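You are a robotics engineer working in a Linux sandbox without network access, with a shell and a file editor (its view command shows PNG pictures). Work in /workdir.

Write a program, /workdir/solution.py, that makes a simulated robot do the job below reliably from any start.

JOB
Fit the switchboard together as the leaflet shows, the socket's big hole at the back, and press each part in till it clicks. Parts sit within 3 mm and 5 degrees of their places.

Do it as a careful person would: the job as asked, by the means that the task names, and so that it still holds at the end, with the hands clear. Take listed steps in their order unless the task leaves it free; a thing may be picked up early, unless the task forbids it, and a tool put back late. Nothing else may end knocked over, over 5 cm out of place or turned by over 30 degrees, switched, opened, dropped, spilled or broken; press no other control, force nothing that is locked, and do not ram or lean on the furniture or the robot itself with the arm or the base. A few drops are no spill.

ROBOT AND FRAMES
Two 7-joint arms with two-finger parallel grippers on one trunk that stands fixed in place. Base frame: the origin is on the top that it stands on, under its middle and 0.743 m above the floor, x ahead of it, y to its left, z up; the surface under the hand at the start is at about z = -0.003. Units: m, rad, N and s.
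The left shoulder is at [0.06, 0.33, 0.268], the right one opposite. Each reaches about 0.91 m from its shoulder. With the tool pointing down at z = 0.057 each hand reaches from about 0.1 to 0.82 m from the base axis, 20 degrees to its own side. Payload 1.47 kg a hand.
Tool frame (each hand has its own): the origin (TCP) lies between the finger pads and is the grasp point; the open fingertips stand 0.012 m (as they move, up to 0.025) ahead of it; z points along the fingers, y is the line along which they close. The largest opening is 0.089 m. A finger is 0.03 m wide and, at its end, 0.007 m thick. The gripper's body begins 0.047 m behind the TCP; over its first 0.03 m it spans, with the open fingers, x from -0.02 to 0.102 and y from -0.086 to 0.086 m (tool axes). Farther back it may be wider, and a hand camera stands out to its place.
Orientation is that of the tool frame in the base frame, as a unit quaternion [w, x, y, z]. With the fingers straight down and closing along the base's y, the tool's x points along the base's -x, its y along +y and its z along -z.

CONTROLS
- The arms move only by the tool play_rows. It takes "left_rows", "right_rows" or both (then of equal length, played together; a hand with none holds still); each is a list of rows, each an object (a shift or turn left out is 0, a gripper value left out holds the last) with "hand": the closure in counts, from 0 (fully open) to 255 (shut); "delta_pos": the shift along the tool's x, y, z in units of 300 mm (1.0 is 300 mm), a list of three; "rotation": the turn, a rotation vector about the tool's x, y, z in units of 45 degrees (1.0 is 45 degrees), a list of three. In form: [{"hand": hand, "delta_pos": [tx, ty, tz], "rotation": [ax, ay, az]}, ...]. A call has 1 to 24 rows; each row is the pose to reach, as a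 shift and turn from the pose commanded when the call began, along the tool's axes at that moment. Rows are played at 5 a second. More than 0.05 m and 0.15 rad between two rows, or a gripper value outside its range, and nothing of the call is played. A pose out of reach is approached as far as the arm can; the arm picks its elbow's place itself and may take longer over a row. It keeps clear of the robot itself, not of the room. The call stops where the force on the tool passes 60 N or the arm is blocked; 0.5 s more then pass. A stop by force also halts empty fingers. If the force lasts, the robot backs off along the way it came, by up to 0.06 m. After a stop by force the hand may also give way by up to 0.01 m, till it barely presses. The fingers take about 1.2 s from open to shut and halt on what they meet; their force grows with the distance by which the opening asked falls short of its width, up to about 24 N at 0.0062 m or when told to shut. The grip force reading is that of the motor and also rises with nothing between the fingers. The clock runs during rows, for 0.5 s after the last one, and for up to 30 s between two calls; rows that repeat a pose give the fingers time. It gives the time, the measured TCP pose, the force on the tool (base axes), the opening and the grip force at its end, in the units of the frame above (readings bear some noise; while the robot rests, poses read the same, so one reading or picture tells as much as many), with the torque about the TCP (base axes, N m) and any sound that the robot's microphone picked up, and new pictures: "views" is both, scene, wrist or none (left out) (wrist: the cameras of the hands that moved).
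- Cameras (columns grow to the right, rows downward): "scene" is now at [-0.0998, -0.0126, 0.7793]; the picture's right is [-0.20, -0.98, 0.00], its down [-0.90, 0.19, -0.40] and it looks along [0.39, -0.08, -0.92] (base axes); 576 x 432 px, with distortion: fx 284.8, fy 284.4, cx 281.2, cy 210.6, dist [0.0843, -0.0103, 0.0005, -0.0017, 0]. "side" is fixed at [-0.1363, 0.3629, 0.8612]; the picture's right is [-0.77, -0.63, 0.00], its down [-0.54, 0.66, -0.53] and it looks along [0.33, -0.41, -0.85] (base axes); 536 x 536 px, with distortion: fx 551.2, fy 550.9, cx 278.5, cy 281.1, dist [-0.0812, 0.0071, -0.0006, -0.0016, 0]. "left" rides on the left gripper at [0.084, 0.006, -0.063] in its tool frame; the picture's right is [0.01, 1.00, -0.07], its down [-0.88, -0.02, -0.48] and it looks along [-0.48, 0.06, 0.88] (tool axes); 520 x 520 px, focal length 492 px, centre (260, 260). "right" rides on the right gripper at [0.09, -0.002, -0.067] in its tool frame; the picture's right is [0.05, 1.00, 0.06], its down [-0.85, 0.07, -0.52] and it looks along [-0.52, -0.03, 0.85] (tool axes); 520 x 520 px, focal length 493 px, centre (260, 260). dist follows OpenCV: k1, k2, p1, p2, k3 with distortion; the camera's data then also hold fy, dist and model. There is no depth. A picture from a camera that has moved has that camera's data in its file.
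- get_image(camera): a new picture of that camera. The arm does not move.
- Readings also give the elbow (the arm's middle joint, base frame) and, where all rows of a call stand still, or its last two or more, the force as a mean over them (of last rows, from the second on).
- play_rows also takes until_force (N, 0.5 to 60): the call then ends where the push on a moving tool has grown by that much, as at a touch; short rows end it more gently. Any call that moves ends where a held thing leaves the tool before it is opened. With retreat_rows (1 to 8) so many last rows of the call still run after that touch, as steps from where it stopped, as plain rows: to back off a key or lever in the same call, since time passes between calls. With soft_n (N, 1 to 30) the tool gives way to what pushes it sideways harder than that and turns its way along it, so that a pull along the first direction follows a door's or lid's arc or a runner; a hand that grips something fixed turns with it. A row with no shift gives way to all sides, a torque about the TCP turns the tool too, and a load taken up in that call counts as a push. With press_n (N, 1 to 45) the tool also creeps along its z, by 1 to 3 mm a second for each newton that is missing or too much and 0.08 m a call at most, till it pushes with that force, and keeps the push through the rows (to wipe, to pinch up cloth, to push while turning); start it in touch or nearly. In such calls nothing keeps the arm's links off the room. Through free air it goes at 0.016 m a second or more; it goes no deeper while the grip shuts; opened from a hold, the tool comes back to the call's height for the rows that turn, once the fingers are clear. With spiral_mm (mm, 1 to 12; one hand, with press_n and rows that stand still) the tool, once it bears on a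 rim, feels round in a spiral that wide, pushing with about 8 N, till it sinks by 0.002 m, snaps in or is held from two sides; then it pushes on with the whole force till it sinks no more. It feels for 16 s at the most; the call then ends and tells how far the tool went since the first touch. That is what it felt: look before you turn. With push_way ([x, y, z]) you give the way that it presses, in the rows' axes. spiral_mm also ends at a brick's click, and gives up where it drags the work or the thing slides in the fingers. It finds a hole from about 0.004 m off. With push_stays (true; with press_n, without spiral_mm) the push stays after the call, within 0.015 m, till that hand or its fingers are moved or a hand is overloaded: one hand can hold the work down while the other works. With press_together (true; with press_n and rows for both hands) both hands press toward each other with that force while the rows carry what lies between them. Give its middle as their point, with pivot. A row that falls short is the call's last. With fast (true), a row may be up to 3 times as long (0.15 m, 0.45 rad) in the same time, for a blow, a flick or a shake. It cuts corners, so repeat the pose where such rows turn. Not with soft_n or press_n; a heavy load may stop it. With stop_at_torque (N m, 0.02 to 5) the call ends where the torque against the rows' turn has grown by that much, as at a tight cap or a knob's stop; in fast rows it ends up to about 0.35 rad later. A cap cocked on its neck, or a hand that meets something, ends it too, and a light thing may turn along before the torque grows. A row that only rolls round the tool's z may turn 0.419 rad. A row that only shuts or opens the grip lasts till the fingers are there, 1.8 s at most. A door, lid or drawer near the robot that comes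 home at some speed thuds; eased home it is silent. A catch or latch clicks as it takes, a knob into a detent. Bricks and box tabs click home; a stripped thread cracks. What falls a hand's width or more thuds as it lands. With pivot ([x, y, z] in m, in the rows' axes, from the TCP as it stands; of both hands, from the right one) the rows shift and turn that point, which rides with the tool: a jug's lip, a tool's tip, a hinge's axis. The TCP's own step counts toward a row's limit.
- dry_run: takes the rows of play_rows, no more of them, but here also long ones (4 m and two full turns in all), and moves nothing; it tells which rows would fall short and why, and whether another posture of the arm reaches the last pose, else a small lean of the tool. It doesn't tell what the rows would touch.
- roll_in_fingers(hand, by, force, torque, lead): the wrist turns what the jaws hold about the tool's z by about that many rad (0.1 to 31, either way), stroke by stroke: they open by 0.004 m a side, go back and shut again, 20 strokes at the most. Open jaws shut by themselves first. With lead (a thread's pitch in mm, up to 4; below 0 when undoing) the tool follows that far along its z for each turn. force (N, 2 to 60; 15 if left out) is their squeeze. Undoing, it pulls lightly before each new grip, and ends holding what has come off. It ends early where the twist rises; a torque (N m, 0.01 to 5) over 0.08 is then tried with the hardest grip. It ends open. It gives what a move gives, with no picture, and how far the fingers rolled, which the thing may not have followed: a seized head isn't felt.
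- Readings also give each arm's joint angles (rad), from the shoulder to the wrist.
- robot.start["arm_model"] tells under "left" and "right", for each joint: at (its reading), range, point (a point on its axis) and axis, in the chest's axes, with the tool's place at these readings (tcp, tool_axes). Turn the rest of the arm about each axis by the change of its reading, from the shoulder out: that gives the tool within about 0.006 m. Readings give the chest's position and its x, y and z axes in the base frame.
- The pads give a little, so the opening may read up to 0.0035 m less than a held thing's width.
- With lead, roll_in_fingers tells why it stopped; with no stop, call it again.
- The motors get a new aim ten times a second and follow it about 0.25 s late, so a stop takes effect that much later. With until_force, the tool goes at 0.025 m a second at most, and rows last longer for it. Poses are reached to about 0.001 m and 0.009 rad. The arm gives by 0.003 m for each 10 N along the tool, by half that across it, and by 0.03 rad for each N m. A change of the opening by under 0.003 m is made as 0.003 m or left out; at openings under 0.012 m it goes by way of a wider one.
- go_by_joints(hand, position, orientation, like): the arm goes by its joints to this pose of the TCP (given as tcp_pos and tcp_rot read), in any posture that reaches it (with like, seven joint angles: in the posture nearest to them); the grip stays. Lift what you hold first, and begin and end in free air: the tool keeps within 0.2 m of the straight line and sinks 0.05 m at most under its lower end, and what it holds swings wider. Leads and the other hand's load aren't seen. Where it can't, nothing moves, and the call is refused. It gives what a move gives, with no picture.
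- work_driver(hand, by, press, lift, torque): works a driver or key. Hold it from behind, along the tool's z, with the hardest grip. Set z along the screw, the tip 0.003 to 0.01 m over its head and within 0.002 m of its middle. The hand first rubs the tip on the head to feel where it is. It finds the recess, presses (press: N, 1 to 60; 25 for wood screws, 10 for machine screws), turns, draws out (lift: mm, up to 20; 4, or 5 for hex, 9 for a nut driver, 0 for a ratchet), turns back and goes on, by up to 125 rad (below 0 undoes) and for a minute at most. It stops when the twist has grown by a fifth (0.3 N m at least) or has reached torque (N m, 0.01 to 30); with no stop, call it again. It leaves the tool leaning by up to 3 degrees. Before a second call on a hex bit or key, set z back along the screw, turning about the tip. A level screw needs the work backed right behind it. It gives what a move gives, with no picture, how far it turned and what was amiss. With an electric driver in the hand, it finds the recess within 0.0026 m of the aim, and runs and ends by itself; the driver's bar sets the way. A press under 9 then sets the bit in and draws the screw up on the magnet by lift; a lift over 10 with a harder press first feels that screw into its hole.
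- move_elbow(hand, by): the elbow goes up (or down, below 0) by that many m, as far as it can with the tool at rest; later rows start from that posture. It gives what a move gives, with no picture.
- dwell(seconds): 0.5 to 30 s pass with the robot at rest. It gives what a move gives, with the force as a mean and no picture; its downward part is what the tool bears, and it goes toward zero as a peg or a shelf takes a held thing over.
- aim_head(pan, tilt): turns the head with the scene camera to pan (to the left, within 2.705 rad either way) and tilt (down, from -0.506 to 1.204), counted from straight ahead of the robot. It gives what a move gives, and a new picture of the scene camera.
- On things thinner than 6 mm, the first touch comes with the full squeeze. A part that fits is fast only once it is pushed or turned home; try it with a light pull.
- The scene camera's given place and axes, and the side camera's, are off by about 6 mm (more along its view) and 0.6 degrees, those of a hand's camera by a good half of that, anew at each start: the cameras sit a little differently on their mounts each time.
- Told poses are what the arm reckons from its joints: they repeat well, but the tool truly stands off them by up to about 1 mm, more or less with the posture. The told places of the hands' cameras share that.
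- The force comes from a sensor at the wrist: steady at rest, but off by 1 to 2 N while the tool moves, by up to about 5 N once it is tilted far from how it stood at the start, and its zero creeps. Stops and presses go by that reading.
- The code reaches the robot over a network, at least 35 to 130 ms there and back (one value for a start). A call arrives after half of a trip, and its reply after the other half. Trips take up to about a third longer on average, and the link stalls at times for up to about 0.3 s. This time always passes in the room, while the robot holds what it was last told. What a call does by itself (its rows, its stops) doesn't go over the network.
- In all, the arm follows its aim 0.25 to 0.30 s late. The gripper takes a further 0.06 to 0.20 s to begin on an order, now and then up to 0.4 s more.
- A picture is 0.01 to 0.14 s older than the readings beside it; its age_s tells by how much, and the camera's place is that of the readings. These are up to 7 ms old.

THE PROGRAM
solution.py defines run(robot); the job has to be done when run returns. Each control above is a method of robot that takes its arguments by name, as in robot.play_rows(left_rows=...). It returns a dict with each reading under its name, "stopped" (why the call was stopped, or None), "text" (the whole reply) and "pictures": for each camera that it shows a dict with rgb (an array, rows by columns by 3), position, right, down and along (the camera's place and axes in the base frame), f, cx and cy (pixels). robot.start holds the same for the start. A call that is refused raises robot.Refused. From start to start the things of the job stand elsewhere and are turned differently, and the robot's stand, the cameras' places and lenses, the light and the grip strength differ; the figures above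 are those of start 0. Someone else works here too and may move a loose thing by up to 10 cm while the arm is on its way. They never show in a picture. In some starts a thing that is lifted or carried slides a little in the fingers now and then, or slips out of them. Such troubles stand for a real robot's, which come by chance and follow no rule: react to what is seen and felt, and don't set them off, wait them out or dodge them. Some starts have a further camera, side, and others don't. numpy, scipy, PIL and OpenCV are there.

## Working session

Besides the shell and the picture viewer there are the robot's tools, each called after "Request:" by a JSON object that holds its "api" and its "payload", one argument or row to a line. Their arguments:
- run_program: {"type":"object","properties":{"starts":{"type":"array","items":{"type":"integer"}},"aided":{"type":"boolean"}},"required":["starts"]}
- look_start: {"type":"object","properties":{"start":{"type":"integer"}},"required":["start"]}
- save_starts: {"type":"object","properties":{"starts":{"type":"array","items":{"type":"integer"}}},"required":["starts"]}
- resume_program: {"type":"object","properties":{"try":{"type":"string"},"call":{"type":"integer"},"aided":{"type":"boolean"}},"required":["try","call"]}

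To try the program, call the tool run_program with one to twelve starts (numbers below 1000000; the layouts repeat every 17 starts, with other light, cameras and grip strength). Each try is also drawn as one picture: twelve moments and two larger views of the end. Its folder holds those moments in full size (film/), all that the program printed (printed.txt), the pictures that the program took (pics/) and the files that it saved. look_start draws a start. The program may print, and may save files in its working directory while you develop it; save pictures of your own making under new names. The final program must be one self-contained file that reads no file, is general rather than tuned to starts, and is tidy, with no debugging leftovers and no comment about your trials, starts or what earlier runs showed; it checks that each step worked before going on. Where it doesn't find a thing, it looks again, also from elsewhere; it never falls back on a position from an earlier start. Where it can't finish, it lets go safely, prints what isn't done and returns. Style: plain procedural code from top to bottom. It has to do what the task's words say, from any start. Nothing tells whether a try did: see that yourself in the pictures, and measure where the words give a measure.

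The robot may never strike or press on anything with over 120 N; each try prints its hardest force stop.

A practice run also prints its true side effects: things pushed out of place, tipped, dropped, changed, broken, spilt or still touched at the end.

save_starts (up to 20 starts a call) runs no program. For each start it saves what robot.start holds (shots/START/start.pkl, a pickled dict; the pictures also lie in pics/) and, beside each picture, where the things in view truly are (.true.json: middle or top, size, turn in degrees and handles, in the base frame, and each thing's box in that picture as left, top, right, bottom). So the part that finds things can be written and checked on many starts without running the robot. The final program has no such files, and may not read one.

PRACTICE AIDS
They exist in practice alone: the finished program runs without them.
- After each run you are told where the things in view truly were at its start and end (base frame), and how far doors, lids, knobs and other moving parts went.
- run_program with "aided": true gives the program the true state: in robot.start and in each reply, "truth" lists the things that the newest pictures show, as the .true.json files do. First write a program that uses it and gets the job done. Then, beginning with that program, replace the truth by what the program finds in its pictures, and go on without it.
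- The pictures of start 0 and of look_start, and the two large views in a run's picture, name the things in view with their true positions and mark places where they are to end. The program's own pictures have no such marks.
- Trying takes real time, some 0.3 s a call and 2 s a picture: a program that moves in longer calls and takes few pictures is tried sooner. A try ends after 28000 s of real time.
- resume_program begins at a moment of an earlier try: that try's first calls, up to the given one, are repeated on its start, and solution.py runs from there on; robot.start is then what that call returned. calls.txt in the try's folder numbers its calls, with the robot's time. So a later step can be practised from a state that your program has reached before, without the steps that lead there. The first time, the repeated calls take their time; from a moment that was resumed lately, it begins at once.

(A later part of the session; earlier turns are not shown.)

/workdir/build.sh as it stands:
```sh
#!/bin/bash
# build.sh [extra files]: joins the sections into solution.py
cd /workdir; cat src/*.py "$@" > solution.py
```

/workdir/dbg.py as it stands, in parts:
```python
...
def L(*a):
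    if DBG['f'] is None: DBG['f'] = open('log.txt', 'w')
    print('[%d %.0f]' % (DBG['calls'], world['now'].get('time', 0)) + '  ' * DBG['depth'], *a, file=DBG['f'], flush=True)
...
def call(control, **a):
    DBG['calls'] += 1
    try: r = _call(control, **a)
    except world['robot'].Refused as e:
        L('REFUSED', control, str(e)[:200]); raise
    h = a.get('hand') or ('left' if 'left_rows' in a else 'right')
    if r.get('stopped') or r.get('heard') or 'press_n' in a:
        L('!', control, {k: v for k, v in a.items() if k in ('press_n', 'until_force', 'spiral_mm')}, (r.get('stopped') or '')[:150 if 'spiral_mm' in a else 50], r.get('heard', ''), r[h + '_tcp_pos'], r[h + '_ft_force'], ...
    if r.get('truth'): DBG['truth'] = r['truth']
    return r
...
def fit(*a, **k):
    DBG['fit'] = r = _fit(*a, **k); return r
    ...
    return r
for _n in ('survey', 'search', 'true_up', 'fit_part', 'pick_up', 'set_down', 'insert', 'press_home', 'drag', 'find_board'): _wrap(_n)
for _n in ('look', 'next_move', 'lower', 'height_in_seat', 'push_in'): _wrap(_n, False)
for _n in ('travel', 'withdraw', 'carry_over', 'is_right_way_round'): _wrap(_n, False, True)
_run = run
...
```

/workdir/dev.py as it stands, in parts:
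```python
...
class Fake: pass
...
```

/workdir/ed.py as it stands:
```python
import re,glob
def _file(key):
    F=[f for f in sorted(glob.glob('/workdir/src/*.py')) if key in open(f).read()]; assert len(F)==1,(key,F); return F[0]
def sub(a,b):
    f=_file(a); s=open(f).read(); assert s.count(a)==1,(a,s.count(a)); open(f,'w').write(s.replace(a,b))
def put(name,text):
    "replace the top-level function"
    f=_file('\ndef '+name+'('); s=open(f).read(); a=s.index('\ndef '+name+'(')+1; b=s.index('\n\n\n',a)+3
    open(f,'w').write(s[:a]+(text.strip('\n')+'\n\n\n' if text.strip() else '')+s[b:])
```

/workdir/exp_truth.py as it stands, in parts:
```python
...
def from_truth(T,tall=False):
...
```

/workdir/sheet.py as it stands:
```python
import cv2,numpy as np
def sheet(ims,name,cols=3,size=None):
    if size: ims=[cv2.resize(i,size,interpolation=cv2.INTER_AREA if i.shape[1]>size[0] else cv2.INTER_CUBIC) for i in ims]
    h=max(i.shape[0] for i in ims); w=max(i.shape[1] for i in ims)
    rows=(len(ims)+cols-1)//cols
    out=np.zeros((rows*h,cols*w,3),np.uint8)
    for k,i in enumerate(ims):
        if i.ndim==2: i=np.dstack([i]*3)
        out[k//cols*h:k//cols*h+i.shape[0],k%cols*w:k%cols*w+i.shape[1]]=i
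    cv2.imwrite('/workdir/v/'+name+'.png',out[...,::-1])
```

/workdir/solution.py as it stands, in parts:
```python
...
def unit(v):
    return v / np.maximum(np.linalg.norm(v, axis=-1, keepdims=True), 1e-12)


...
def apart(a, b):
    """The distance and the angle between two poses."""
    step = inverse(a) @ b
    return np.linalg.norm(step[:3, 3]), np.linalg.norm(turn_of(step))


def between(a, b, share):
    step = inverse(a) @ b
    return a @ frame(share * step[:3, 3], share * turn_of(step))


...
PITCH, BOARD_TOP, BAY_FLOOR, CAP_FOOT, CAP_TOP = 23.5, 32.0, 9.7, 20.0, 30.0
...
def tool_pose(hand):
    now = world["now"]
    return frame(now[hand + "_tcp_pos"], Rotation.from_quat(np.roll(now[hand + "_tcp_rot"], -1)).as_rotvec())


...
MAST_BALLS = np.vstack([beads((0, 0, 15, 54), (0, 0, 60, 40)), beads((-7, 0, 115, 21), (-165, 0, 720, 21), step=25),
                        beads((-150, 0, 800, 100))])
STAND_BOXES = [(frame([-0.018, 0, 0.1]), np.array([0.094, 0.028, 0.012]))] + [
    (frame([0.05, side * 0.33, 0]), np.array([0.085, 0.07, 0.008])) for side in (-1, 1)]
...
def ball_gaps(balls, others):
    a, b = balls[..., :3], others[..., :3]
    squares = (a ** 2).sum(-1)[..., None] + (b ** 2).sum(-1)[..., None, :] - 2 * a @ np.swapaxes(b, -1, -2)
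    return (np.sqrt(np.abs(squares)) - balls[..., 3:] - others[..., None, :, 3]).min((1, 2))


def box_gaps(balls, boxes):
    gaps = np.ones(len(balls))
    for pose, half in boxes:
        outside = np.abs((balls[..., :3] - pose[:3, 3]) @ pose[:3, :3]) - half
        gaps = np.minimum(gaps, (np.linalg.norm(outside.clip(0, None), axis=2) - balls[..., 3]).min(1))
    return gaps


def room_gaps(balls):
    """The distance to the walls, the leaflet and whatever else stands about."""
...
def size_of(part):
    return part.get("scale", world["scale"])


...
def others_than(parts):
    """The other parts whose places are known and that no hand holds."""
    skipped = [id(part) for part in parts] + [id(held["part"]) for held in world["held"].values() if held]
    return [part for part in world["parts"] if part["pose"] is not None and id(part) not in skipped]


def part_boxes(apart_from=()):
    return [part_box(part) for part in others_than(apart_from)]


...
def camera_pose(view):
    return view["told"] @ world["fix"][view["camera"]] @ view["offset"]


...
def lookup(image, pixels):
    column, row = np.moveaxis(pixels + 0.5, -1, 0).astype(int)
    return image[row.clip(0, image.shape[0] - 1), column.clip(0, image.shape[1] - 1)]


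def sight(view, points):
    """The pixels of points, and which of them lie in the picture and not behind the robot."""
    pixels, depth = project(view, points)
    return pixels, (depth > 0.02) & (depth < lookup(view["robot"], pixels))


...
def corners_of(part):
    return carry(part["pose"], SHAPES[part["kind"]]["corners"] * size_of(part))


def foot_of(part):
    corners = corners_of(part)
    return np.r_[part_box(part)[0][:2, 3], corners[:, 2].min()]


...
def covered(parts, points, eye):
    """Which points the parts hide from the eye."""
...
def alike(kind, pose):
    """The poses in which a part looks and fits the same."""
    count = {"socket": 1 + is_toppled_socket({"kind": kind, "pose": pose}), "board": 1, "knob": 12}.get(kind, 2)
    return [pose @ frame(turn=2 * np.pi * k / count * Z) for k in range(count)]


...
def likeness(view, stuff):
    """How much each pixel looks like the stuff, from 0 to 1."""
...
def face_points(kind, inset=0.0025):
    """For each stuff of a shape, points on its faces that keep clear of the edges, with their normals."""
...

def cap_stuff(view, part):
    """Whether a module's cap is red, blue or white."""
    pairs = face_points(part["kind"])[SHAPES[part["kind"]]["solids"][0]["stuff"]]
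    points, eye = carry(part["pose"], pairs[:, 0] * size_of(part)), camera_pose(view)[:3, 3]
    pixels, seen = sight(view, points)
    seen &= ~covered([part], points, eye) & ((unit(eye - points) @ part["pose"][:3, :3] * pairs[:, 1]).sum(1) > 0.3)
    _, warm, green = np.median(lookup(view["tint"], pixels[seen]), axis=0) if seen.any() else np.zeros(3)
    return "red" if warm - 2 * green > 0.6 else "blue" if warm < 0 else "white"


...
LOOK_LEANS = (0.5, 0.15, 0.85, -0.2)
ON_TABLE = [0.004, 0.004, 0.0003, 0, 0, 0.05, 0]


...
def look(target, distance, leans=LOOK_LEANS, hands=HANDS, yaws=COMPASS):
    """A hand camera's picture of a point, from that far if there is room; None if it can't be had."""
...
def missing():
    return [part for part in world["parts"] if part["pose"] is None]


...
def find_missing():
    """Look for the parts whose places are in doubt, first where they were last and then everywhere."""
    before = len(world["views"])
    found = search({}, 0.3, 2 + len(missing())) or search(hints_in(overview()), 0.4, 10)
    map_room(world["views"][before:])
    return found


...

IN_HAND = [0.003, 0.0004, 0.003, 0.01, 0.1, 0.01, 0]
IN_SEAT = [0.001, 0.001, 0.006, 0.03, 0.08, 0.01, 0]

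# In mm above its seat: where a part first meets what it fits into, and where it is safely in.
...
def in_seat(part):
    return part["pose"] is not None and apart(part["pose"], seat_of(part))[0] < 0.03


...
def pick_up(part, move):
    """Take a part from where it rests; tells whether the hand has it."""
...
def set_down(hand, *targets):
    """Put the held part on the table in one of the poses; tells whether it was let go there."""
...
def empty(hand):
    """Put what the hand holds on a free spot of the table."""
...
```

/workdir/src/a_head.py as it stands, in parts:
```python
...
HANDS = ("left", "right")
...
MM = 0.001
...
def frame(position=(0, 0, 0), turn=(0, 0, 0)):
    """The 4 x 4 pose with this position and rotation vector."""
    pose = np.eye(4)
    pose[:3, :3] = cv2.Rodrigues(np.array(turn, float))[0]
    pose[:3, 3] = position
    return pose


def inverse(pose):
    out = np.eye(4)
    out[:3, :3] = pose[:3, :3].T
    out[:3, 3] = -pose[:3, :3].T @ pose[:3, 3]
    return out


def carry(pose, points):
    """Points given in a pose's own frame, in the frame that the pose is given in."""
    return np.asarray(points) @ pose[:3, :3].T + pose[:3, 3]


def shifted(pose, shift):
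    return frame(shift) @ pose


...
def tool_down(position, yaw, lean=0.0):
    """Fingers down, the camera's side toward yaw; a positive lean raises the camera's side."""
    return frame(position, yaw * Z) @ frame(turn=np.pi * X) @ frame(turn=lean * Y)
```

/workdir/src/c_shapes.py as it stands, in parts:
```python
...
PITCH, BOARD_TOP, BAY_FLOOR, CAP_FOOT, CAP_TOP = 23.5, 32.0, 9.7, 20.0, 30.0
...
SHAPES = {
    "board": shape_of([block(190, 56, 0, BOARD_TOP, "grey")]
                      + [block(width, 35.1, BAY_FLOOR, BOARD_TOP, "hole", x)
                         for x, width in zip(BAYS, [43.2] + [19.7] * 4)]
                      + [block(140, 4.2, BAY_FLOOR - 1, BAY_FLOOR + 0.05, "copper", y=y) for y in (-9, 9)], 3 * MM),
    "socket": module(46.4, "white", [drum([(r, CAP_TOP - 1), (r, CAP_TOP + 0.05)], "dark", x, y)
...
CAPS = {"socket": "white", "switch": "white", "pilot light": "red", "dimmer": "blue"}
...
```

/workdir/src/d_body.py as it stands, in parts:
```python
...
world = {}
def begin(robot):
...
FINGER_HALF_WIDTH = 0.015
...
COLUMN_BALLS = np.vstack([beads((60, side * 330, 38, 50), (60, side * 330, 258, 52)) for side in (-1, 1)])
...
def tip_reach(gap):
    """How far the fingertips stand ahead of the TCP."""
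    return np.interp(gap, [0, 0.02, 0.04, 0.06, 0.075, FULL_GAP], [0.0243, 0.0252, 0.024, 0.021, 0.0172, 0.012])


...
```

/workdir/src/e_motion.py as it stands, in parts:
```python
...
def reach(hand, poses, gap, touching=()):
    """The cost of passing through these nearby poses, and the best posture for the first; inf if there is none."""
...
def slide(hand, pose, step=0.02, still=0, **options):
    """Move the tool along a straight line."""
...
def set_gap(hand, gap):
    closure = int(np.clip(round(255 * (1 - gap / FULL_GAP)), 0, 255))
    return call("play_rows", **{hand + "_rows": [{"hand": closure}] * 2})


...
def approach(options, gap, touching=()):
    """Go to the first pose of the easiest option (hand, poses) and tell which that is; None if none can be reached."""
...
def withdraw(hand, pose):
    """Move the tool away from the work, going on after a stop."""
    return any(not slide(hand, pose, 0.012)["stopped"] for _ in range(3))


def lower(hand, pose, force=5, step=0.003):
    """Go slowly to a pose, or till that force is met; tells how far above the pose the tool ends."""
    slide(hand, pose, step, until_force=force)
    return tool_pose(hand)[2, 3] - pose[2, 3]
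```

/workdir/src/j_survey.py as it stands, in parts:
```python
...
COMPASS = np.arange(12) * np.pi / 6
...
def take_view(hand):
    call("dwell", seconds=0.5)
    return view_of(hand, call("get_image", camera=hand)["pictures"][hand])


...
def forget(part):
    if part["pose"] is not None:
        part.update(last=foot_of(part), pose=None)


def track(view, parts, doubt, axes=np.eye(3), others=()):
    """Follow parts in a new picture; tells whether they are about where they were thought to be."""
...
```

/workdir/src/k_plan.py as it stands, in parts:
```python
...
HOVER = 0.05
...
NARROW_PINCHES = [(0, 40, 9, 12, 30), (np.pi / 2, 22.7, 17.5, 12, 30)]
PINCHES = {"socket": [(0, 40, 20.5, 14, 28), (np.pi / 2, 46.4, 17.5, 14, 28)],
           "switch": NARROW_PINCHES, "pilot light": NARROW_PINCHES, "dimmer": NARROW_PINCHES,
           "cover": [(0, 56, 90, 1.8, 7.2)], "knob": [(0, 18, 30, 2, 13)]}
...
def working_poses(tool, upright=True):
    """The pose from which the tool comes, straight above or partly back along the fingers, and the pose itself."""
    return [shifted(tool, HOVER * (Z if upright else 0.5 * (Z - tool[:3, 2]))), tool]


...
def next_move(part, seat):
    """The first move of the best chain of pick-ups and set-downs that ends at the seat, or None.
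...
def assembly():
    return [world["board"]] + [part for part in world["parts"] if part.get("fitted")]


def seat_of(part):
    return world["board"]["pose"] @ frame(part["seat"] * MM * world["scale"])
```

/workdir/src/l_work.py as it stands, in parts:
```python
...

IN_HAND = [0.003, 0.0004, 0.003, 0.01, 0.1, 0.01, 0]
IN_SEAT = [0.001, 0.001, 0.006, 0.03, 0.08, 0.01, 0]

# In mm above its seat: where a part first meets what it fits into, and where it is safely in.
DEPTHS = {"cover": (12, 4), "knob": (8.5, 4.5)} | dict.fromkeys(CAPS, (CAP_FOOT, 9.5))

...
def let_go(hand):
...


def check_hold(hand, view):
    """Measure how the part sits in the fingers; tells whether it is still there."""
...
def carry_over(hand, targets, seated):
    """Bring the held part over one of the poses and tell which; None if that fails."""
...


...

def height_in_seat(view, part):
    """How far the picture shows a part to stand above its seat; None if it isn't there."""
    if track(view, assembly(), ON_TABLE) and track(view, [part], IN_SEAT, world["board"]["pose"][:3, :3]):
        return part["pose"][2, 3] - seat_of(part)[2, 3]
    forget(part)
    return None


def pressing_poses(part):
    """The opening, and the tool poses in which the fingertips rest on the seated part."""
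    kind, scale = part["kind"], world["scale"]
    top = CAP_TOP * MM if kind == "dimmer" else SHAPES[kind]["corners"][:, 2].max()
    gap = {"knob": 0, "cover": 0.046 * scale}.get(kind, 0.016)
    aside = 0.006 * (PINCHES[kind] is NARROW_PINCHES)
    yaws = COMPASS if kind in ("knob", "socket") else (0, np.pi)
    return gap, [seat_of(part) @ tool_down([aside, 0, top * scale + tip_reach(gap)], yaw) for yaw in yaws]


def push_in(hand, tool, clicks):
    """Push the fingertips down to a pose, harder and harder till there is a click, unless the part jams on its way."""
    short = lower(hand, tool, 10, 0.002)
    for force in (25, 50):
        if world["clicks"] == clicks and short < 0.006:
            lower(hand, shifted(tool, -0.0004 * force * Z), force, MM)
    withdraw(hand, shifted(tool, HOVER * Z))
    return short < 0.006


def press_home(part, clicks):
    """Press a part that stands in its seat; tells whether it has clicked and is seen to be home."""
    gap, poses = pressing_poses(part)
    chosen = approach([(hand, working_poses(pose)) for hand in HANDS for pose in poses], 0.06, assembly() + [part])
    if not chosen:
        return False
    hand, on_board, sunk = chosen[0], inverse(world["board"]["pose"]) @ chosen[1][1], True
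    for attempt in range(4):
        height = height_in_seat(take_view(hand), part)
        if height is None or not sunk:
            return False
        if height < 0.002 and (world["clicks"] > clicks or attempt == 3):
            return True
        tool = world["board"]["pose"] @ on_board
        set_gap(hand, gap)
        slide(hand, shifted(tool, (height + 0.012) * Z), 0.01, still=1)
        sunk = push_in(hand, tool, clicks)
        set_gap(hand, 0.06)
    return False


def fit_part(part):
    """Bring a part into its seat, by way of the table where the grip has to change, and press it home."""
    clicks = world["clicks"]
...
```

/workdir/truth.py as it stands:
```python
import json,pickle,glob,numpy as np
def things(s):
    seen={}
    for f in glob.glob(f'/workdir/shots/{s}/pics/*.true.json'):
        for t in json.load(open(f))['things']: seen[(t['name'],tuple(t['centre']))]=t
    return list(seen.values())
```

```bash
cd /workdir && python - <<'E'
from ed import *
sub('''# In mm above its seat: where a part first meets what it fits into, and where it is safely in.
DEPTHS = {"cover": (12, 4), "knob": (8.5, 4.5)} | dict.fromkeys(CAPS, (CAP_FOOT, 9.5))''',
'''# In mm above its seat: where a part meets what it fits into, where it has surely entered, and where it stands safely.
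DEPTHS = {"cover": (12, 6.5, 4), "knob": (8.5, 4.5, 4.5)} | dict.fromkeys(CAPS, (CAP_FOOT, 16, 9.5))''')
put('insert','''
def has_slipped(held):
    """Whether the fingertips have strayed from where they were to hold the part."""
    corners = held["grip"]["corners"]
    return np.linalg.norm(carry(inverse(held["grip"]["tool"] @ held["in_hand"]), corners) - corners, axis=1).max() > 0.004


def insert(hand, target):
    """Set the held part into its seat; tells whether it was let go there."""
    held, on_board = world["held"][hand], inverse(world["board"]["pose"]) @ target
    rim, entered, safe = np.multiply(DEPTHS[held["part"]["kind"]], MM * world["scale"])
    if carry_over(hand, [target], True) is None:
        return False
    for aside in (0 * X, 0 * X, X, -X):
        view = take_view(hand)
        if not check_hold(hand, view) or has_slipped(held) or not follow_board(view, [held["part"]]):
            return False
        tool = world["board"]["pose"] @ frame(1.5 * MM * aside) @ on_board @ inverse(held["in_hand"])
        slide(hand, shifted(tool, (rim + 0.016) * Z), 0.01, still=1)
        height = lower(hand, tool, step=0.002)
        if safe < height < entered:
            height = lower(hand, tool, 20, MM)
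        if height < entered:
            let_go(hand)
            return True
        withdraw(hand, shifted(tool, (rim + 0.02) * Z))
    return False
''')
put('height_in_seat','''
def height_in_seat(view, part):
    """How far the picture shows a part to stand above its seat; None if it isn't there."""
    if follow_board(view) and track(view, [part], IN_SEAT, world["board"]["pose"][:3, :3]):
        return part["pose"][2, 3] - seat_of(part)[2, 3]
    forget(part)
    return None
''')
put('pressing_poses','''
def pressing_gap(part):
    return {"knob": 0, "cover": 0.046 * world["scale"]}.get(part["kind"], 0.016)


def pressing_poses(part, lean):
    """The tool poses in which the fingertips rest on the seated part; leaning, they do so by their lower corners."""
    kind = part["kind"]
    top = CAP_TOP * MM if kind == "dimmer" else SHAPES[kind]["corners"][:, 2].max()
    spot = [0.006 * (PINCHES[kind] is NARROW_PINCHES and not lean), 0, top * world["scale"]]
    from_tips = frame(np.sign(lean) * FINGER_HALF_WIDTH * X - tip_reach(pressing_gap(part)) * Z)
    yaws = COMPASS if kind in ("knob", "socket") else (0, np.pi)
    return [seat_of(part) @ tool_down(spot, yaw, lean) @ from_tips for yaw in yaws]
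''')
put('push_in','''
def push_in(hand, tool, clicks):
    """Push the fingertips down to a pose, harder and harder till there is a click."""
    lower(hand, tool, 10, 0.002)
    for force in (25, 38, 50):
        if world["clicks"] == clicks:
            lower(hand, shifted(tool, -0.0004 * force * Z), force, MM)
    withdraw(hand, shifted(tool, HOVER * Z))
''')
put('press_home','''
def press_home(part, clicks):
    """Press a part that stands in its seat; tells whether it has clicked and is seen to be home."""
    tries = (approach([(hand, working_poses(pose)) for hand in HANDS for pose in pressing_poses(part, lean)],
                      LOOKING_GAP, assembly() + [part]) for lean in (0, 0.35, -0.35, 0.65, -0.52, 0.9))
    hand, poses = next(filter(None, tries), (None, None))
    if not hand:
        return False
    on_board = inverse(world["board"]["pose"]) @ poses[1]
    highest = (DEPTHS[part["kind"]][1] + 1) * MM * world["scale"]
    for attempt in range(4):
        height = height_in_seat(take_view(hand), part)
        if height is None or height > highest:
            return False
        if height < 0.002 and (world["clicks"] > clicks or attempt == 3):
            return True
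        tool, highest = world["board"]["pose"] @ on_board, max(height - 0.002, 0.005)
        set_gap(hand, pressing_gap(part))
        slide(hand, shifted(tool, (height + 0.012) * Z), 0.01, still=1)
        push_in(hand, tool, clicks if height < 0.002 else world["clicks"])
        set_gap(hand, LOOKING_GAP)
    return False
''')
sub('''IN_HAND = [''','''LOOKING_GAP = 0.06
IN_HAND = [''')
E
cat > t8.py <<'E'
from dev import *
for s in range(17):
    r=Fake(); r.start=pickle.load(open(f'shots/{s}/start.pkl','rb')); begin(r)
    try: from_truth(things(s),True)
    except IndexError: print(s,'no board'); continue
    out=[]
    for p in world['parts'][1:]:
        t=time.time(); m=next_move(p,seat_of(p)); dt=time.time()-t
        ln=lambda T:round(np.degrees(np.arctan2((T@m['grip']['tool'])[2,0],-(T@m['grip']['tool'])[2,2])))
        o=p['kind'][:3]+(f" {m['grip']['hand'][0]}{m['moves']} {ln(m['from'])}/{ln(m['to'])}" if m else f' NONE')
        p['pose']=seat_of(p); p['fitted']=True
        pl=next((lean for lean in (0, 0.35, -0.35, 0.65, -0.52, 0.9) if min(reach(h,working_poses(P),LOOKING_GAP,assembly())[0] for h in HANDS for P in pressing_poses(p,lean))<np.inf),'NOPRESS')
        out.append(o+(f' P{pl}' if pl else '')+(' %.0fs'%dt if dt>5 else ''))
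    print(s,' | '.join(out))
E
OMP_NUM_THREADS=1 python t8.py
```

```text
0 soc l1 0/0 | swi r1 -28/55 | swi r2 14/14 | pil r1 -28/55 | dim r1 -28/55 | cov r1 0/0 | kno r1 0/0
1 soc r1 -28/-28 | swi r2 0/0 | swi r1 -28/55 | pil r2 0/0 | dim r1 -28/55 | cov r1 0/0 | kno l1 14/14
2 soc l1 0/0 | swi l1 -28/55 | swi r1 -28/55 | pil l1 55/-28 | dim r1 55/-28 | cov l1 0/0 | kno l1 0/0
3 soc r1 0/0 | swi r2 0/0 | swi r1 55/-28 | pil l2 -28/55 | dim l1 55/-28 | cov r1 0/0 | kno l1 -28/-28
4 soc r1 14/14 | swi r1 55/-28 | swi l2 0/0 | pil r2 0/0 | dim r2 0/0 | cov r1 0/0 | kno l1 0/0
5 soc r1 0/0 | swi r2 0/0 | swi l1 -28/55 | pil r2 0/0 | dim l1 55/-28 | cov r1 0/0 | kno l1 -14/-14
6 soc l1 -14/-14 | swi l1 55/-28 | swi r1 55/-28 | pil r1 -28/55 | dim r1 -28/55 | cov r1 0/0 | kno l1 0/0
7 soc r1 0/0 | swi r2 41/41 | swi r1 55/-28 | pil l1 -28/55 | dim r2 0/0 | cov r1 0/0 | kno r1 0/0
8 soc l1 28/28 | swi r2 -28/55 P0.35 | swi l2 -28/-28 P0.65 | pil l2 -28/55 | dim r2 0/0 | cov l1 0/0 P0.65 | kno l1 0/0
9 soc r1 -28/-28 | swi r2 14/14 | swi r1 55/-28 | pil l1 -28/55 | dim r1 55/-28 | cov r1 0/0 | kno r1 0/0
10 soc l1 -14/-14 | swi r2 -14/-14 | swi l1 55/-28 | pil r2 28/28 | dim r1 55/-28 | cov r1 0/0 | kno r1 0/0
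11 soc l1 0/0 | swi r2 14/14 | swi r2 0/0 | pil r1 55/-28 | dim r1 55/-28 | cov r1 0/0 | kno l1 0/0
12 soc r1 0/0 | swi l1 -28/55 | swi l1 -28/55 | pil l1 55/-28 | dim l2 -28/55 | cov r1 0/0 | kno r1 0/0
13 soc l1 0/0 | swi r2 -14/-14 | swi l1 55/-28 | pil l1 55/-28 | dim l1 55/-28 | cov l1 0/0 | kno l1 0/0
14 soc l1 0/0 | swi r2 0/0 | swi l1 55/-28 | pil l1 55/-28 | dim l1 55/-28 | cov r1 0/0 | kno l1 0/0
15 soc r1 0/0 | swi r1 55/-28 | swi r2 0/0 | pil r1 -28/55 | dim r1 55/-28 | cov r1 0/0 | kno r1 0/0
16 soc r1 -14/-14 | swi NONE | swi r1 55/-28 | pil r1 -28/55 | dim l1 55/-28 | cov r1 0/0 | kno r1 0/0
```

```bash
cd /workdir && python - <<'E'
from ed import *
put('track','''
def track(view, parts, doubt, axes=np.eye(3), others=(), enough=0.55):
    """Follow parts in a new picture; tells whether they are about where they were thought to be."""
    seen, match, others = parts, 0, others_than(parts) + list(others)
    for _ in range(4):
        again, better = fit([view], seen, doubt, others, axes, 4)
        if better < match + 0.01:
            break
        seen, match = again, better
    if match > enough:
        for part, copy in zip(parts, seen):
            part["pose"] = copy["pose"]
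    return match > enough


def follow_board(view, held=()):
    """Follow the board with all that it bears; tells whether it has stayed about where it was."""
    before = world["board"]["pose"]
    return track(view, assembly(), ON_TABLE, np.eye(3), held, 0.5) and apart(before, world["board"]["pose"])[0] < 0.007
''')
put('find_board','''
def best_fit(view, parts, moves):
    """The best fit of the board with what it bears, begun from each of these moves in its own frame."""
    pose = parts[0]["pose"]
    starts = ([dict(part, pose=pose @ move @ inverse(pose) @ part["pose"]) for part in parts] for move in moves)
    return max((fit([view], start, np.multiply(ON_TABLE, 2), tries=1) for start in starts), key=lambda one: one[1])


def find_board():
    """Make sure of the board's place, also if it has been moved, and give the picture that shows it, or None."""
    bay_by_bay = [frame(k * PITCH * MM * X) for k in range(-2, 3)] * 3
    for view in filter(None, (look(foot_of(world["board"]), distance) for distance in (0.3, 0.4, 0.55))):
        seen, match = best_fit(view, assembly(), bay_by_bay)
        if match < 0.65:
            jumps = [frame([x, y, 0], yaw * Z) for x, y, yaw in world["random"].normal(0, [0.05, 0.05, 0.3], (400, 3))]
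            seen, match = best_fit(view, best_fit(view, assembly(), bay_by_bay + jumps)[0], bay_by_bay)
        if match > 0.5:
            for part, copy in zip(assembly(), seen):
                part["pose"] = copy["pose"]
            follow_board(view)
            return view
    return None


def look_in_seat(view, part):
    """Note the part as standing in its seat if the picture shows it there, and else as missing."""
    starts = [dict(part, pose=seat_of(part) @ frame(height * MM * Z, yaw * Z))
              for height in (1, 7, 13) for yaw in (0, np.pi)]
    fits = (fit([view], [start], np.multiply(IN_SEAT, 1.5), assembly(), world["board"]["pose"][:3, :3]) for start in starts)
    (seen,), match = max(fits, key=lambda one: one[1])
    forget(part)
    stuff, pixels = SHAPES[part["kind"]]["solids"][0]["stuff"], cap_pixels(view, seen)
    if match > 0.62 and len(pixels) and lookup(likeness(view, stuff), pixels).mean() > 0.35:
        part["pose"] = seen["pose"]
''')
put('cap_stuff','''
def cap_pixels(view, part):
    """The pixels that show a part's first solid, which in a module is its cap."""
    pairs = face_points(part["kind"])[SHAPES[part["kind"]]["solids"][0]["stuff"]]
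    points, eye = carry(part["pose"], pairs[:, 0] * size_of(part)), camera_pose(view)[:3, 3]
    pixels, seen = sight(view, points)
    facing = (unit(eye - points) @ part["pose"][:3, :3] * pairs[:, 1]).sum(1) > 0.3
    return pixels[seen & facing & ~covered([part], points, eye)]


def cap_stuff(view, part):
    """Whether a module's cap is red, blue or white."""
    pixels = cap_pixels(view, part)
    _, warm, green = np.median(lookup(view["tint"], pixels), axis=0) if len(pixels) else np.zeros(3)
    return "red" if warm - 2 * green > 0.6 else "blue" if warm < 0 else "white"
''')
sub('''IN_SEAT = [0.001, 0.001, 0.006, 0.03, 0.08, 0.01, 0]
''','')
sub('''IN_HAND = [0.003, 0.0004, 0.003, 0.01, 0.1, 0.01, 0]
''','')
sub('''ON_TABLE = [0.004, 0.004, 0.0003, 0, 0, 0.05, 0]
''','''
# How far a part may be off: along and about three axes, and in size.
ON_TABLE = [0.004, 0.004, 0.0003, 0, 0, 0.05, 0]
IN_HAND = [0.003, 0.0004, 0.003, 0.01, 0.1, 0.01, 0]
IN_SEAT = [0.001, 0.001, 0.006, 0.03, 0.08, 0.01, 0]
''')
put('fit_part','''
def advance(part, clicks):
    """Take the next step toward having a part fitted; tells whether it went as planned."""
    move = next_move(part, seat_of(part))
    if not move:
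        return drag(part)
    if not pick_up(part, move):
        return False
    if not move["seats"]:
        return set_down(move["grip"]["hand"], move["to"])
    return insert(move["grip"]["hand"], move["to"]) and press_home(part, clicks)


def fit_part(part):
    """Bring a part into its seat, by way of the table where the grip has to change, and press it home."""
    clicks = world["clicks"]
    for _ in range(14):
        if not in_seat(part):
            forget(part)
        find_missing()
        if part["pose"] is None:
            return False
        if not advance(part, clicks):
            for hand in HANDS:
                empty(hand)
            view = find_board()
            if not view:
                return False
            look_in_seat(view, part)
            if in_seat(part) and any(apart(pose, seat_of(part))[1] < 0.3 for pose in alike(part["kind"], part["pose"])):
                press_home(part, clicks)
        if part.get("fitted"):
            return True
    return False
''')
sub('''        if height < 0.002 and (world["clicks"] > clicks or attempt == 3):
''','''        if height < 0.002 and (world["clicks"] > clicks or attempt == 3):
            part.update(fitted=True, pose=seat_of(part))
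''')
sub('''def pressing_gap(part):''','''def on_fingertips(spot, yaw, lean, gap):
    """The tool pose in which the fingertips rest on a spot; leaning, they do so by their lower corners."""
    return tool_down(spot, yaw, lean) @ frame(np.sign(lean) * FINGER_HALF_WIDTH * X - tip_reach(gap) * Z)


def drag(part):
    """Draw a part that can't be gripped where it lies toward open ground, with the fingertips on its top."""
    top, gap = np.r_[foot_of(part)[:2], corners_of(part)[:, 2].max()], pressing_gap(part)
    obstacles = part_boxes([part]) + STAND_BOXES[1:]

    def room_along(way):
        path = np.c_[foot_of(part) + np.outer([0.5, 1], way), np.zeros(2)][:, None]
        from_robot = ball_gaps(path, np.vstack([MAST_BALLS, COLUMN_BALLS])) - 0.03
        return np.min([box_gaps(path, obstacles), room_gaps(path + [0, 0, 0.02, 0]), from_robot], axis=0).sum()

    ways = sorted((0.05 * frame(turn=yaw * Z)[:3, 0] for yaw in COMPASS), key=room_along, reverse=True)
    touches = [on_fingertips(top, yaw, lean, gap) for yaw in COMPASS for lean in PRESSING_LEANS]
    for way in [] if in_seat(part) else ways[:4]:
        options = [(hand, working_poses(touch, False) + [shifted(touch, way)]) for hand in HANDS for touch in touches]
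        chosen = approach(options, gap, [part])
        if chosen:
            hand, (hover, touch, _) = chosen
            slide(hand, between(hover, touch, 0.6), still=1)
            lower(hand, shifted(touch, -0.008 * Z), 2, MM)
            slide(hand, shifted(tool_pose(hand), way), 0.005, press_n=3, push_way=(-touch[2, :3]).tolist())
            return withdraw(hand, shifted(hover, way))
    world["barred"].clear()
    return False


def pressing_gap(part):''')
put('pressing_poses','''
def pressing_poses(part, lean):
    """The tool poses in which the fingertips rest on the seated part."""
    kind = part["kind"]
    top = CAP_TOP * MM if kind == "dimmer" else SHAPES[kind]["corners"][:, 2].max()
    spot = [0.006 * (PINCHES[kind] is NARROW_PINCHES and not lean), 0, top * world["scale"]]
    yaws = COMPASS if kind in ("knob", "socket") else (0, np.pi)
    return [seat_of(part) @ on_fingertips(spot, yaw, lean, pressing_gap(part)) for yaw in yaws]
''')
sub("for lean in (0, 0.35, -0.35, 0.65, -0.52, 0.9))","for lean in PRESSING_LEANS)")
sub("LOOKING_GAP = 0.06\n","LOOKING_GAP = 0.06\nPRESSING_LEANS = (0, 0.35, -0.35, 0.65, -0.52, 0.9)\n")
E
sed -i "s/'drag', 'find_board'): _wrap/'drag', 'find_board', 'look_in_seat'): _wrap/; s/'carry_over', 'is_right_way_round')/'carry_over', 'is_right_way_round', 'follow_board', 'work_at')/" dbg.py
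python - <<'E'
s=open('/workdir/dbg.py').read()
s=s.replace("    if r.get('truth')","    if 'out of reach' in r.get('text', ''): L('SHORT', r['text'][r['text'].index('out of reach'):][48:130].split('\\n')[0])\n    if r.get('truth')")
open('/workdir/dbg.py','w').write(s)
E
./build.sh dbg.py && python -c "
import ast,builtins
src=open('/workdir/solution.py').read(); g={}; exec(src,g)
names={n.id for n in ast.walk(ast.parse(src)) if isinstance(n,ast.Name) and isinstance(n.ctx,ast.Load)}
bound={n.id for n in ast.walk(ast.parse(src)) if isinstance(n,ast.Name) and isinstance(n.ctx,ast.Store)}|{n.arg for n in ast.walk(ast.parse(src)) if isinstance(n,ast.arg)}|{n.name for n in ast.walk(ast.parse(src)) if isinstance(n,ast.FunctionDef)}
print(names-bound-set(g)-set(dir(builtins)))"
```

```text
{'e'}
```

Request:
{"api": "run_program", "payload": {
  "starts": [0,1,2,3,6,7,8,9,10,13,15,16]
}}

```text
start 0: the program ran to its end; ended at 625 s after 336 calls; force stops 1, the hardest at 60 N; side effects: none; picture: runs/017_start0/film.png
truly, at the start (base frame, m): switchboard back middle [0.183, -0.093, 0.014], turned 93.0 degrees; socket module middle [0.046, -0.096, 0.013], turned -156.0 degrees; switch module middle [0.039, 0.151, 0.009], turned 133.0 degrees; switch module middle [0.254, -0.33, 0.009], turned 23.0 degrees; pilot light module middle [0.204, 0.102, 0.008], turned -133.0 degrees; dimmer module middle [0.248, 0.171, 0.009], turned -90.0 degrees; cover plate middle [0.287, -0.093, 0.002], turned -92.0 degrees; dimmer knob middle [0.338, -0.273, 0.005], turned -95.0 degrees; switchboard leaflet middle [0.509, -0.1, 0.132], turned -92.0 degrees; green ledger middle [0.355, 0.419, 0.021], turned -50.0 degrees
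truly, at the end (base frame, m): switchboard back middle [0.186, -0.084, 0.014], turned 94.0 degrees; socket module middle [0.189, -0.133, 0.026], turned 94.0 degrees; switch module middle [0.186, -0.072, 0.027], turned 93.0 degrees; switch module middle [0.187, -0.096, 0.027], turned 94.0 degrees; pilot light module middle [0.184, -0.047, 0.026], turned 93.0 degrees; dimmer module middle [0.183, -0.022, 0.03], turned 93.0 degrees; cover plate middle [0.186, -0.084, 0.036], turned 93.0 degrees; dimmer knob middle [0.183, -0.022, 0.049], turned -14.0 degrees
The switchboard is fitted together.

start 1: the program ran to its end; ended at 754 s after 405 calls; force stops 2, the hardest at 68 N; side effects: none; picture: runs/017_start1/film.png
truly, at the start (base frame, m): switchboard back middle [0.305, -0.21, 0.011], turned -73.0 degrees; socket module middle [0.19, -0.418, 0.01], turned -153.0 degrees; switch module middle [0.371, -0.057, 0.006], turned 77.0 degrees; switch module middle [0.433, -0.401, 0.006], turned 68.0 degrees; pilot light module middle [0.429, 0.047, 0.006], turned 171.0 degrees; dimmer module middle [0.262, 0.019, 0.006], turned -91.0 degrees; cover plate middle [0.414, -0.265, -0.001], turned -94.0 degrees; dimmer knob middle [0.262, -0.379, 0.002], turned -112.0 degrees; switchboard leaflet middle [0.591, -0.105, 0.128], turned -94.0 degrees; black ledger middle [0.32, -0.701, 0.021], turned -134.0 degrees; green ledger middle [0.396, 0.323, 0.021], turned -56.0 degrees
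truly, at the end (base frame, m): switchboard back middle [0.311, -0.208, 0.011], turned -74.0 degrees; socket module middle [0.298, -0.162, 0.022], turned -74.0 degrees; switch module middle [0.308, -0.196, 0.023], turned -74.0 degrees; switch module middle [0.315, -0.219, 0.023], turned -74.0 degrees; pilot light module middle [0.322, -0.242, 0.023], turned -74.0 degrees; dimmer module middle [0.328, -0.265, 0.026], turned -75.0 degrees; cover plate middle [0.311, -0.208, 0.032], turned -74.0 degrees; dimmer knob middle [0.328, -0.265, 0.045], turned 145.0 degrees
The switchboard is fitted together.

start 2: the program ran to its end; ended at 744 s after 371 calls; force stops 0; side effects: none; picture: runs/017_start2/film.png
truly, at the start (base frame, m): switchboard back middle [0.247, -0.265, 0.01], turned 104.0 degrees; socket module middle [0.231, 0.006, 0.009], turned 26.0 degrees; switch module middle [0.215, -0.068, 0.005], turned 47.0 degrees; switch module middle [0.44, -0.38, 0.005], turned 50.0 degrees; pilot light module middle [0.26, 0.133, 0.005], turned -129.0 degrees; dimmer module middle [0.407, 0.056, 0.005], turned 76.0 degrees; cover plate middle [0.339, -0.095, -0.001], turned -103.0 degrees; dimmer knob middle [0.448, -0.219, 0.001], turned 136.0 degrees; switchboard leaflet middle [0.563, 0.003, 0.125], turned -90.0 degrees; black ledger middle [0.449, -0.565, 0.064], turned -39.0 degrees
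truly, at the end (base frame, m): switchboard back middle [0.248, -0.268, 0.01], turned 104.0 degrees; socket module middle [0.259, -0.313, 0.021], turned 104.0 degrees; switch module middle [0.245, -0.256, 0.022], turned 104.0 degrees; switch module middle [0.251, -0.279, 0.022], turned 104.0 degrees; pilot light module middle [0.24, -0.234, 0.022], turned 104.0 degrees; dimmer module middle [0.235, -0.211, 0.025], turned 104.0 degrees; cover plate middle [0.248, -0.268, 0.03], turned 104.0 degrees; dimmer knob middle [0.235, -0.211, 0.043], turned -12.0 degrees
The switchboard is fitted together.

start 3: the program ran to its end; ended at 662 s after 353 calls; force stops 1, the hardest at 88 N; side effects: none; picture: runs/017_start3/film.png
truly, at the start (base frame, m): switchboard back middle [0.132, 0.152, 0.012], turned -90.0 degrees; socket module middle [0.24, -0.023, 0.011], turned -172.0 degrees; switch module middle [0.126, -0.097, 0.006], turned -107.0 degrees; switch module middle [0.248, -0.291, 0.006], turned -120.0 degrees; pilot light module middle [0.214, 0.139, 0.006], turned -147.0 degrees; dimmer module middle [0.203, -0.161, 0.007], turned 2.0 degrees; cover plate middle [0.355, -0.03, 0.0], turned -85.0 degrees; dimmer knob middle [0.05, -0.227, 0.003], turned -94.0 degrees; switchboard leaflet middle [0.514, -0.034, 0.139], turned -91.0 degrees; green ledger middle [0.355, 0.417, 0.021], turned -96.0 degrees
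truly, at the end (base frame, m): switchboard back middle [0.132, 0.152, 0.012], turned -90.0 degrees; socket module middle [0.133, 0.2, 0.023], turned -90.0 degrees; switch module middle [0.132, 0.164, 0.024], turned -91.0 degrees; switch module middle [0.133, 0.14, 0.024], turned -91.0 degrees; pilot light module middle [0.131, 0.117, 0.032], turned -90.0 degrees; dimmer module middle [0.203, -0.161, 0.007], turned 2.0 degrees; cover plate middle [0.355, -0.03, 0.0], turned -85.0 degrees; dimmer knob middle [0.05, -0.227, 0.003], turned -94.0 degrees
Not fitted: pilot light, dimmer, cover, knob

start 6: the program ran to its end; ended at 742 s after 407 calls; force stops 0; side effects: none; picture: runs/017_start6/film.png
truly, at the start (base frame, m): switchboard back middle [0.24, -0.142, 0.008], turned -82.0 degrees; socket module middle [0.187, -0.372, 0.007], turned 27.0 degrees; switch module middle [0.408, 0.096, 0.002], turned -85.0 degrees; switch module middle [0.416, -0.327, 0.002], turned 135.0 degrees; pilot light module middle [0.119, -0.161, 0.002], turned 161.0 degrees; dimmer module middle [0.209, 0.025, 0.003], turned 70.0 degrees; cover plate middle [0.326, -0.054, -0.004], turned -85.0 degrees; dimmer knob middle [0.208, -0.279, -0.001], turned -1.0 degrees; switchboard leaflet middle [0.574, -0.065, 0.118], turned -80.0 degrees
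truly, at the end (base frame, m): switchboard back middle [0.24, -0.144, 0.008], turned -83.0 degrees; socket module middle [0.234, -0.096, 0.019], turned -82.0 degrees; switch module middle [0.239, -0.132, 0.02], turned -82.0 degrees; switch module middle [0.242, -0.156, 0.02], turned -83.0 degrees; pilot light module middle [0.245, -0.18, 0.02], turned 98.0 degrees; dimmer module middle [0.248, -0.203, 0.023], turned -83.0 degrees; cover plate middle [0.24, -0.144, 0.029], turned -83.0 degrees; dimmer knob middle [0.248, -0.203, 0.042], turned -145.0 degrees
The switchboard is fitted together.

start 7: the program ran to its end; ended at 955 s after 520 calls; force stops 0; side effects: none; picture: runs/017_start7/film.png
truly, at the start (base frame, m): switchboard back middle [0.216, 0.03, 0.014], turned -80.0 degrees; socket module middle [0.26, -0.148, 0.013], turned -141.0 degrees; switch module middle [0.089, -0.003, 0.009], turned -125.0 degrees; switch module middle [0.226, -0.229, 0.009], turned 104.0 degrees; pilot light module middle [0.093, 0.239, 0.009], turned 120.0 degrees; dimmer module middle [0.241, 0.281, 0.009], turned -105.0 degrees; cover plate middle [0.36, -0.055, 0.002], turned -88.0 degrees; dimmer knob middle [0.373, -0.283, 0.005], turned 144.0 degrees; green ledger middle [0.342, 0.473, 0.023], turned -129.0 degrees; switchboard leaflet middle [0.519, 0.02, 0.123], turned -93.0 degrees
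truly, at the end (base frame, m): switchboard back middle [0.172, 0.071, 0.014], turned -81.0 degrees; socket module middle [0.165, 0.12, 0.026], turned -81.0 degrees; switch module middle [0.175, 0.059, 0.027], turned 99.0 degrees; switch module middle [0.17, 0.084, 0.027], turned -81.0 degrees; pilot light module middle [0.178, 0.035, 0.027], turned -81.0 degrees; dimmer module middle [0.181, 0.01, 0.03], turned -82.0 degrees; cover plate middle [0.172, 0.071, 0.036], turned -81.0 degrees; dimmer knob middle [0.181, 0.01, 0.05], turned 16.0 degrees
The switchboard is fitted together.

start 8: the program ran to its end; ended at 1208 s after 686 calls; force stops 0; side effects: none; picture: runs/017_start8/film.png
truly, at the start (base frame, m): switchboard back middle [0.15, -0.031, 0.008], turned -105.0 degrees; socket module middle [0.031, -0.094, 0.007], turned 30.0 degrees; switch module middle [0.237, 0.111, 0.003], turned -93.0 degrees; switch module middle [0.116, -0.218, 0.003], turned -8.0 degrees; pilot light module middle [0.321, 0.204, 0.003], turned -94.0 degrees; dimmer module middle [0.15, 0.21, 0.003], turned -6.0 degrees; cover plate middle [0.329, -0.102, -0.004], turned -87.0 degrees; dimmer knob middle [0.185, -0.258, -0.001], turned 148.0 degrees; switchboard leaflet middle [0.496, -0.073, 0.121], turned -89.0 degrees; green ledger middle [0.342, 0.465, 0.065], turned 104.0 degrees
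truly, at the end (base frame, m): switchboard back middle [0.15, -0.031, 0.008], turned -105.0 degrees; socket module middle [0.163, 0.015, 0.019], turned -106.0 degrees; switch module middle [0.153, -0.02, 0.02], turned -105.0 degrees; switch module middle [0.146, -0.043, 0.02], turned -106.0 degrees; pilot light module middle [0.141, -0.067, 0.02], turned -105.0 degrees; dimmer module middle [0.134, -0.09, 0.024], turned -105.0 degrees; cover plate middle [0.15, -0.031, 0.029], turned -105.0 degrees; dimmer knob middle [0.134, -0.09, 0.043], turned 21.0 degrees
The switchboard is fitted together.

start 9: the program ran to its end; ended at 798 s after 437 calls; force stops 0; side effects: none; picture: runs/017_start9/film.png
truly, at the start (base frame, m): switchboard back middle [0.401, -0.335, 0.01], turned 98.0 degrees; socket module middle [0.141, -0.444, 0.009], turned 144.0 degrees; switch module middle [0.277, -0.377, 0.005], turned 19.0 degrees; switch module middle [0.423, -0.615, 0.005], turned -166.0 degrees; pilot light module middle [0.15, -0.129, 0.005], turned 33.0 degrees; dimmer module middle [0.4, -0.122, 0.005], turned 49.0 degrees; cover plate middle [0.498, -0.297, -0.002], turned -91.0 degrees; dimmer knob middle [0.379, -0.528, 0.001], turned 89.0 degrees; green ledger middle [0.484, 0.211, 0.102], turned -133.0 degrees; switchboard leaflet middle [0.663, -0.211, 0.126], turned -95.0 degrees; black ledger middle [0.577, -0.775, 0.102], turned -106.0 degrees
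truly, at the end (base frame, m): switchboard back middle [0.398, -0.334, 0.01], turned 98.0 degrees; socket module middle [0.405, -0.384, 0.022], turned 99.0 degrees; switch module middle [0.4, -0.346, 0.023], turned 97.0 degrees; switch module middle [0.396, -0.321, 0.023], turned -82.0 degrees; pilot light module middle [0.393, -0.296, 0.023], turned 98.0 degrees; dimmer module middle [0.389, -0.271, 0.027], turned 98.0 degrees; cover plate middle [0.398, -0.334, 0.032], turned -82.0 degrees; dimmer knob middle [0.389, -0.271, 0.046], turned 127.0 degrees
The switchboard is fitted together.

start 10: the program ran to its end; ended at 678 s after 371 calls; force stops 0; side effects: none; picture: runs/017_start10/film.png
truly, at the start (base frame, m): switchboard back middle [0.305, -0.083, 0.006], turned -146.0 degrees; socket module middle [0.176, -0.287, 0.005], turned -88.0 degrees; switch module middle [0.116, 0.06, 0.001], turned 89.0 degrees; switch module middle [0.34, -0.258, 0.001], turned -91.0 degrees; pilot light module middle [0.11, -0.07, 0.001], turned 22.0 degrees; dimmer module middle [0.35, 0.09, 0.002], turned -29.0 degrees; cover plate middle [0.434, -0.381, -0.005], turned -82.0 degrees; dimmer knob middle [0.152, -0.089, -0.002], turned 14.0 degrees; switchboard leaflet middle [0.589, -0.007, 0.121], turned -87.0 degrees; black ledger middle [0.472, -0.625, 0.061], turned 6.0 degrees
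truly, at the end (base frame, m): switchboard back middle [0.304, -0.083, 0.006], turned -146.0 degrees; socket module middle [0.343, -0.057, 0.017], turned -146.0 degrees; switch module middle [0.314, -0.077, 0.018], turned -146.0 degrees; switch module middle [0.295, -0.09, 0.018], turned -146.0 degrees; pilot light module middle [0.276, -0.103, 0.018], turned -146.0 degrees; dimmer module middle [0.257, -0.115, 0.021], turned -146.0 degrees; cover plate middle [0.304, -0.083, 0.026], turned -146.0 degrees; dimmer knob middle [0.257, -0.115, 0.039], turned 163.0 degrees
The switchboard is fitted together.

start 13: the program ran to its end; ended at 714 s after 383 calls; force stops 0; side effects: none; picture: runs/017_start13/film.png
truly, at the start (base frame, m): switchboard back middle [0.337, 0.533, 0.013], turned 58.0 degrees; socket module middle [0.475, 0.481, 0.012], turned 126.0 degrees; switch module middle [0.207, 0.283, 0.008], turned -32.0 degrees; switch module middle [0.495, 0.616, 0.008], turned 76.0 degrees; pilot light module middle [0.473, 0.385, 0.008], turned 153.0 degrees; dimmer module middle [0.375, 0.405, 0.009], turned 111.0 degrees; cover plate middle [0.26, 0.574, 0.002], turned 50.0 degrees; dimmer knob middle [0.507, 0.775, 0.005], turned 126.0 degrees; switchboard leaflet middle [0.136, 0.682, 0.128], turned 55.0 degrees
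truly, at the end (base frame, m): switchboard back middle [0.339, 0.536, 0.013], turned 58.0 degrees; socket module middle [0.316, 0.499, 0.023], turned 58.0 degrees; switch module middle [0.334, 0.527, 0.024], turned 57.0 degrees; switch module middle [0.345, 0.545, 0.024], turned -122.0 degrees; pilot light module middle [0.357, 0.563, 0.024], turned 57.0 degrees; dimmer module middle [0.369, 0.582, 0.027], turned 57.0 degrees; cover plate middle [0.339, 0.536, 0.032], turned -122.0 degrees; dimmer knob middle [0.369, 0.582, 0.044], turned 153.0 degrees
The switchboard is fitted together.

start 15: the program ran to its end; ended at 572 s after 322 calls; force stops 0; side effects: none; picture: runs/017_start15/film.png
truly, at the start (base frame, m): switchboard back middle [0.294, -0.071, 0.011], turned -24.0 degrees; socket module middle [0.276, -0.216, 0.01], turned 111.0 degrees; switch module middle [0.253, 0.112, 0.006], turned 5.0 degrees; switch module middle [0.459, -0.276, 0.006], turned -174.0 degrees; pilot light module middle [0.344, 0.062, 0.006], turned -102.0 degrees; dimmer module middle [0.468, 0.103, 0.006], turned 38.0 degrees; cover plate middle [0.468, -0.089, 0.0], turned -113.0 degrees; dimmer knob middle [0.364, -0.321, 0.002], turned 19.0 degrees; green ledger middle [0.432, 0.409, 0.02], turned -79.0 degrees; switchboard leaflet middle [0.65, -0.084, 0.127], turned -84.0 degrees; black ledger middle [0.467, -0.596, 0.102], turned -32.0 degrees
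truly, at the end (base frame, m): switchboard back middle [0.294, -0.071, 0.011], turned -24.0 degrees; socket module middle [0.253, -0.052, 0.021], turned -25.0 degrees; switch module middle [0.284, -0.066, 0.022], turned -24.0 degrees; switch module middle [0.304, -0.075, 0.022], turned -24.0 degrees; pilot light module middle [0.325, -0.084, 0.022], turned 156.0 degrees; dimmer module middle [0.346, -0.094, 0.025], turned -24.0 degrees; cover plate middle [0.294, -0.071, 0.031], turned -24.0 degrees; dimmer knob middle [0.346, -0.094, 0.043], turned -20.0 degrees
The switchboard is fitted together.

start 16: the program ran to its end; ended at 815 s after 447 calls; force stops 0; side effects: none; picture: runs/017_start16/film.png
truly, at the start (base frame, m): switchboard back middle [0.19, 0.095, 0.006], turned -93.0 degrees; socket module middle [0.069, 0.079, 0.005], turned 114.0 degrees; switch module middle [0.082, -0.076, 0.001], turned -135.0 degrees; switch module middle [0.157, -0.149, 0.001], turned 111.0 degrees; pilot light module middle [0.242, 0.325, 0.001], turned 152.0 degrees; dimmer module middle [0.166, 0.253, 0.002], turned 178.0 degrees; cover plate middle [0.281, 0.045, -0.005], turned -87.0 degrees; dimmer knob middle [0.344, -0.104, -0.002], turned -151.0 degrees; switchboard leaflet middle [0.525, 0.091, 0.114], turned -88.0 degrees; green ledger middle [0.369, 0.595, 0.015], turned -128.0 degrees
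truly, at the end (base frame, m): switchboard back middle [0.19, 0.093, 0.006], turned -93.0 degrees; socket module middle [0.192, 0.139, 0.017], turned -93.0 degrees; switch module middle [0.19, 0.082, 0.018], turned -93.0 degrees; switch module middle [0.19, 0.105, 0.018], turned -93.0 degrees; pilot light module middle [0.188, 0.059, 0.018], turned -93.0 degrees; dimmer module middle [0.186, 0.036, 0.021], turned -93.0 degrees; cover plate middle [0.19, 0.093, 0.026], turned -93.0 degrees; dimmer knob middle [0.186, 0.036, 0.039], turned 53.0 degrees
The switchboard is fitted together.
```

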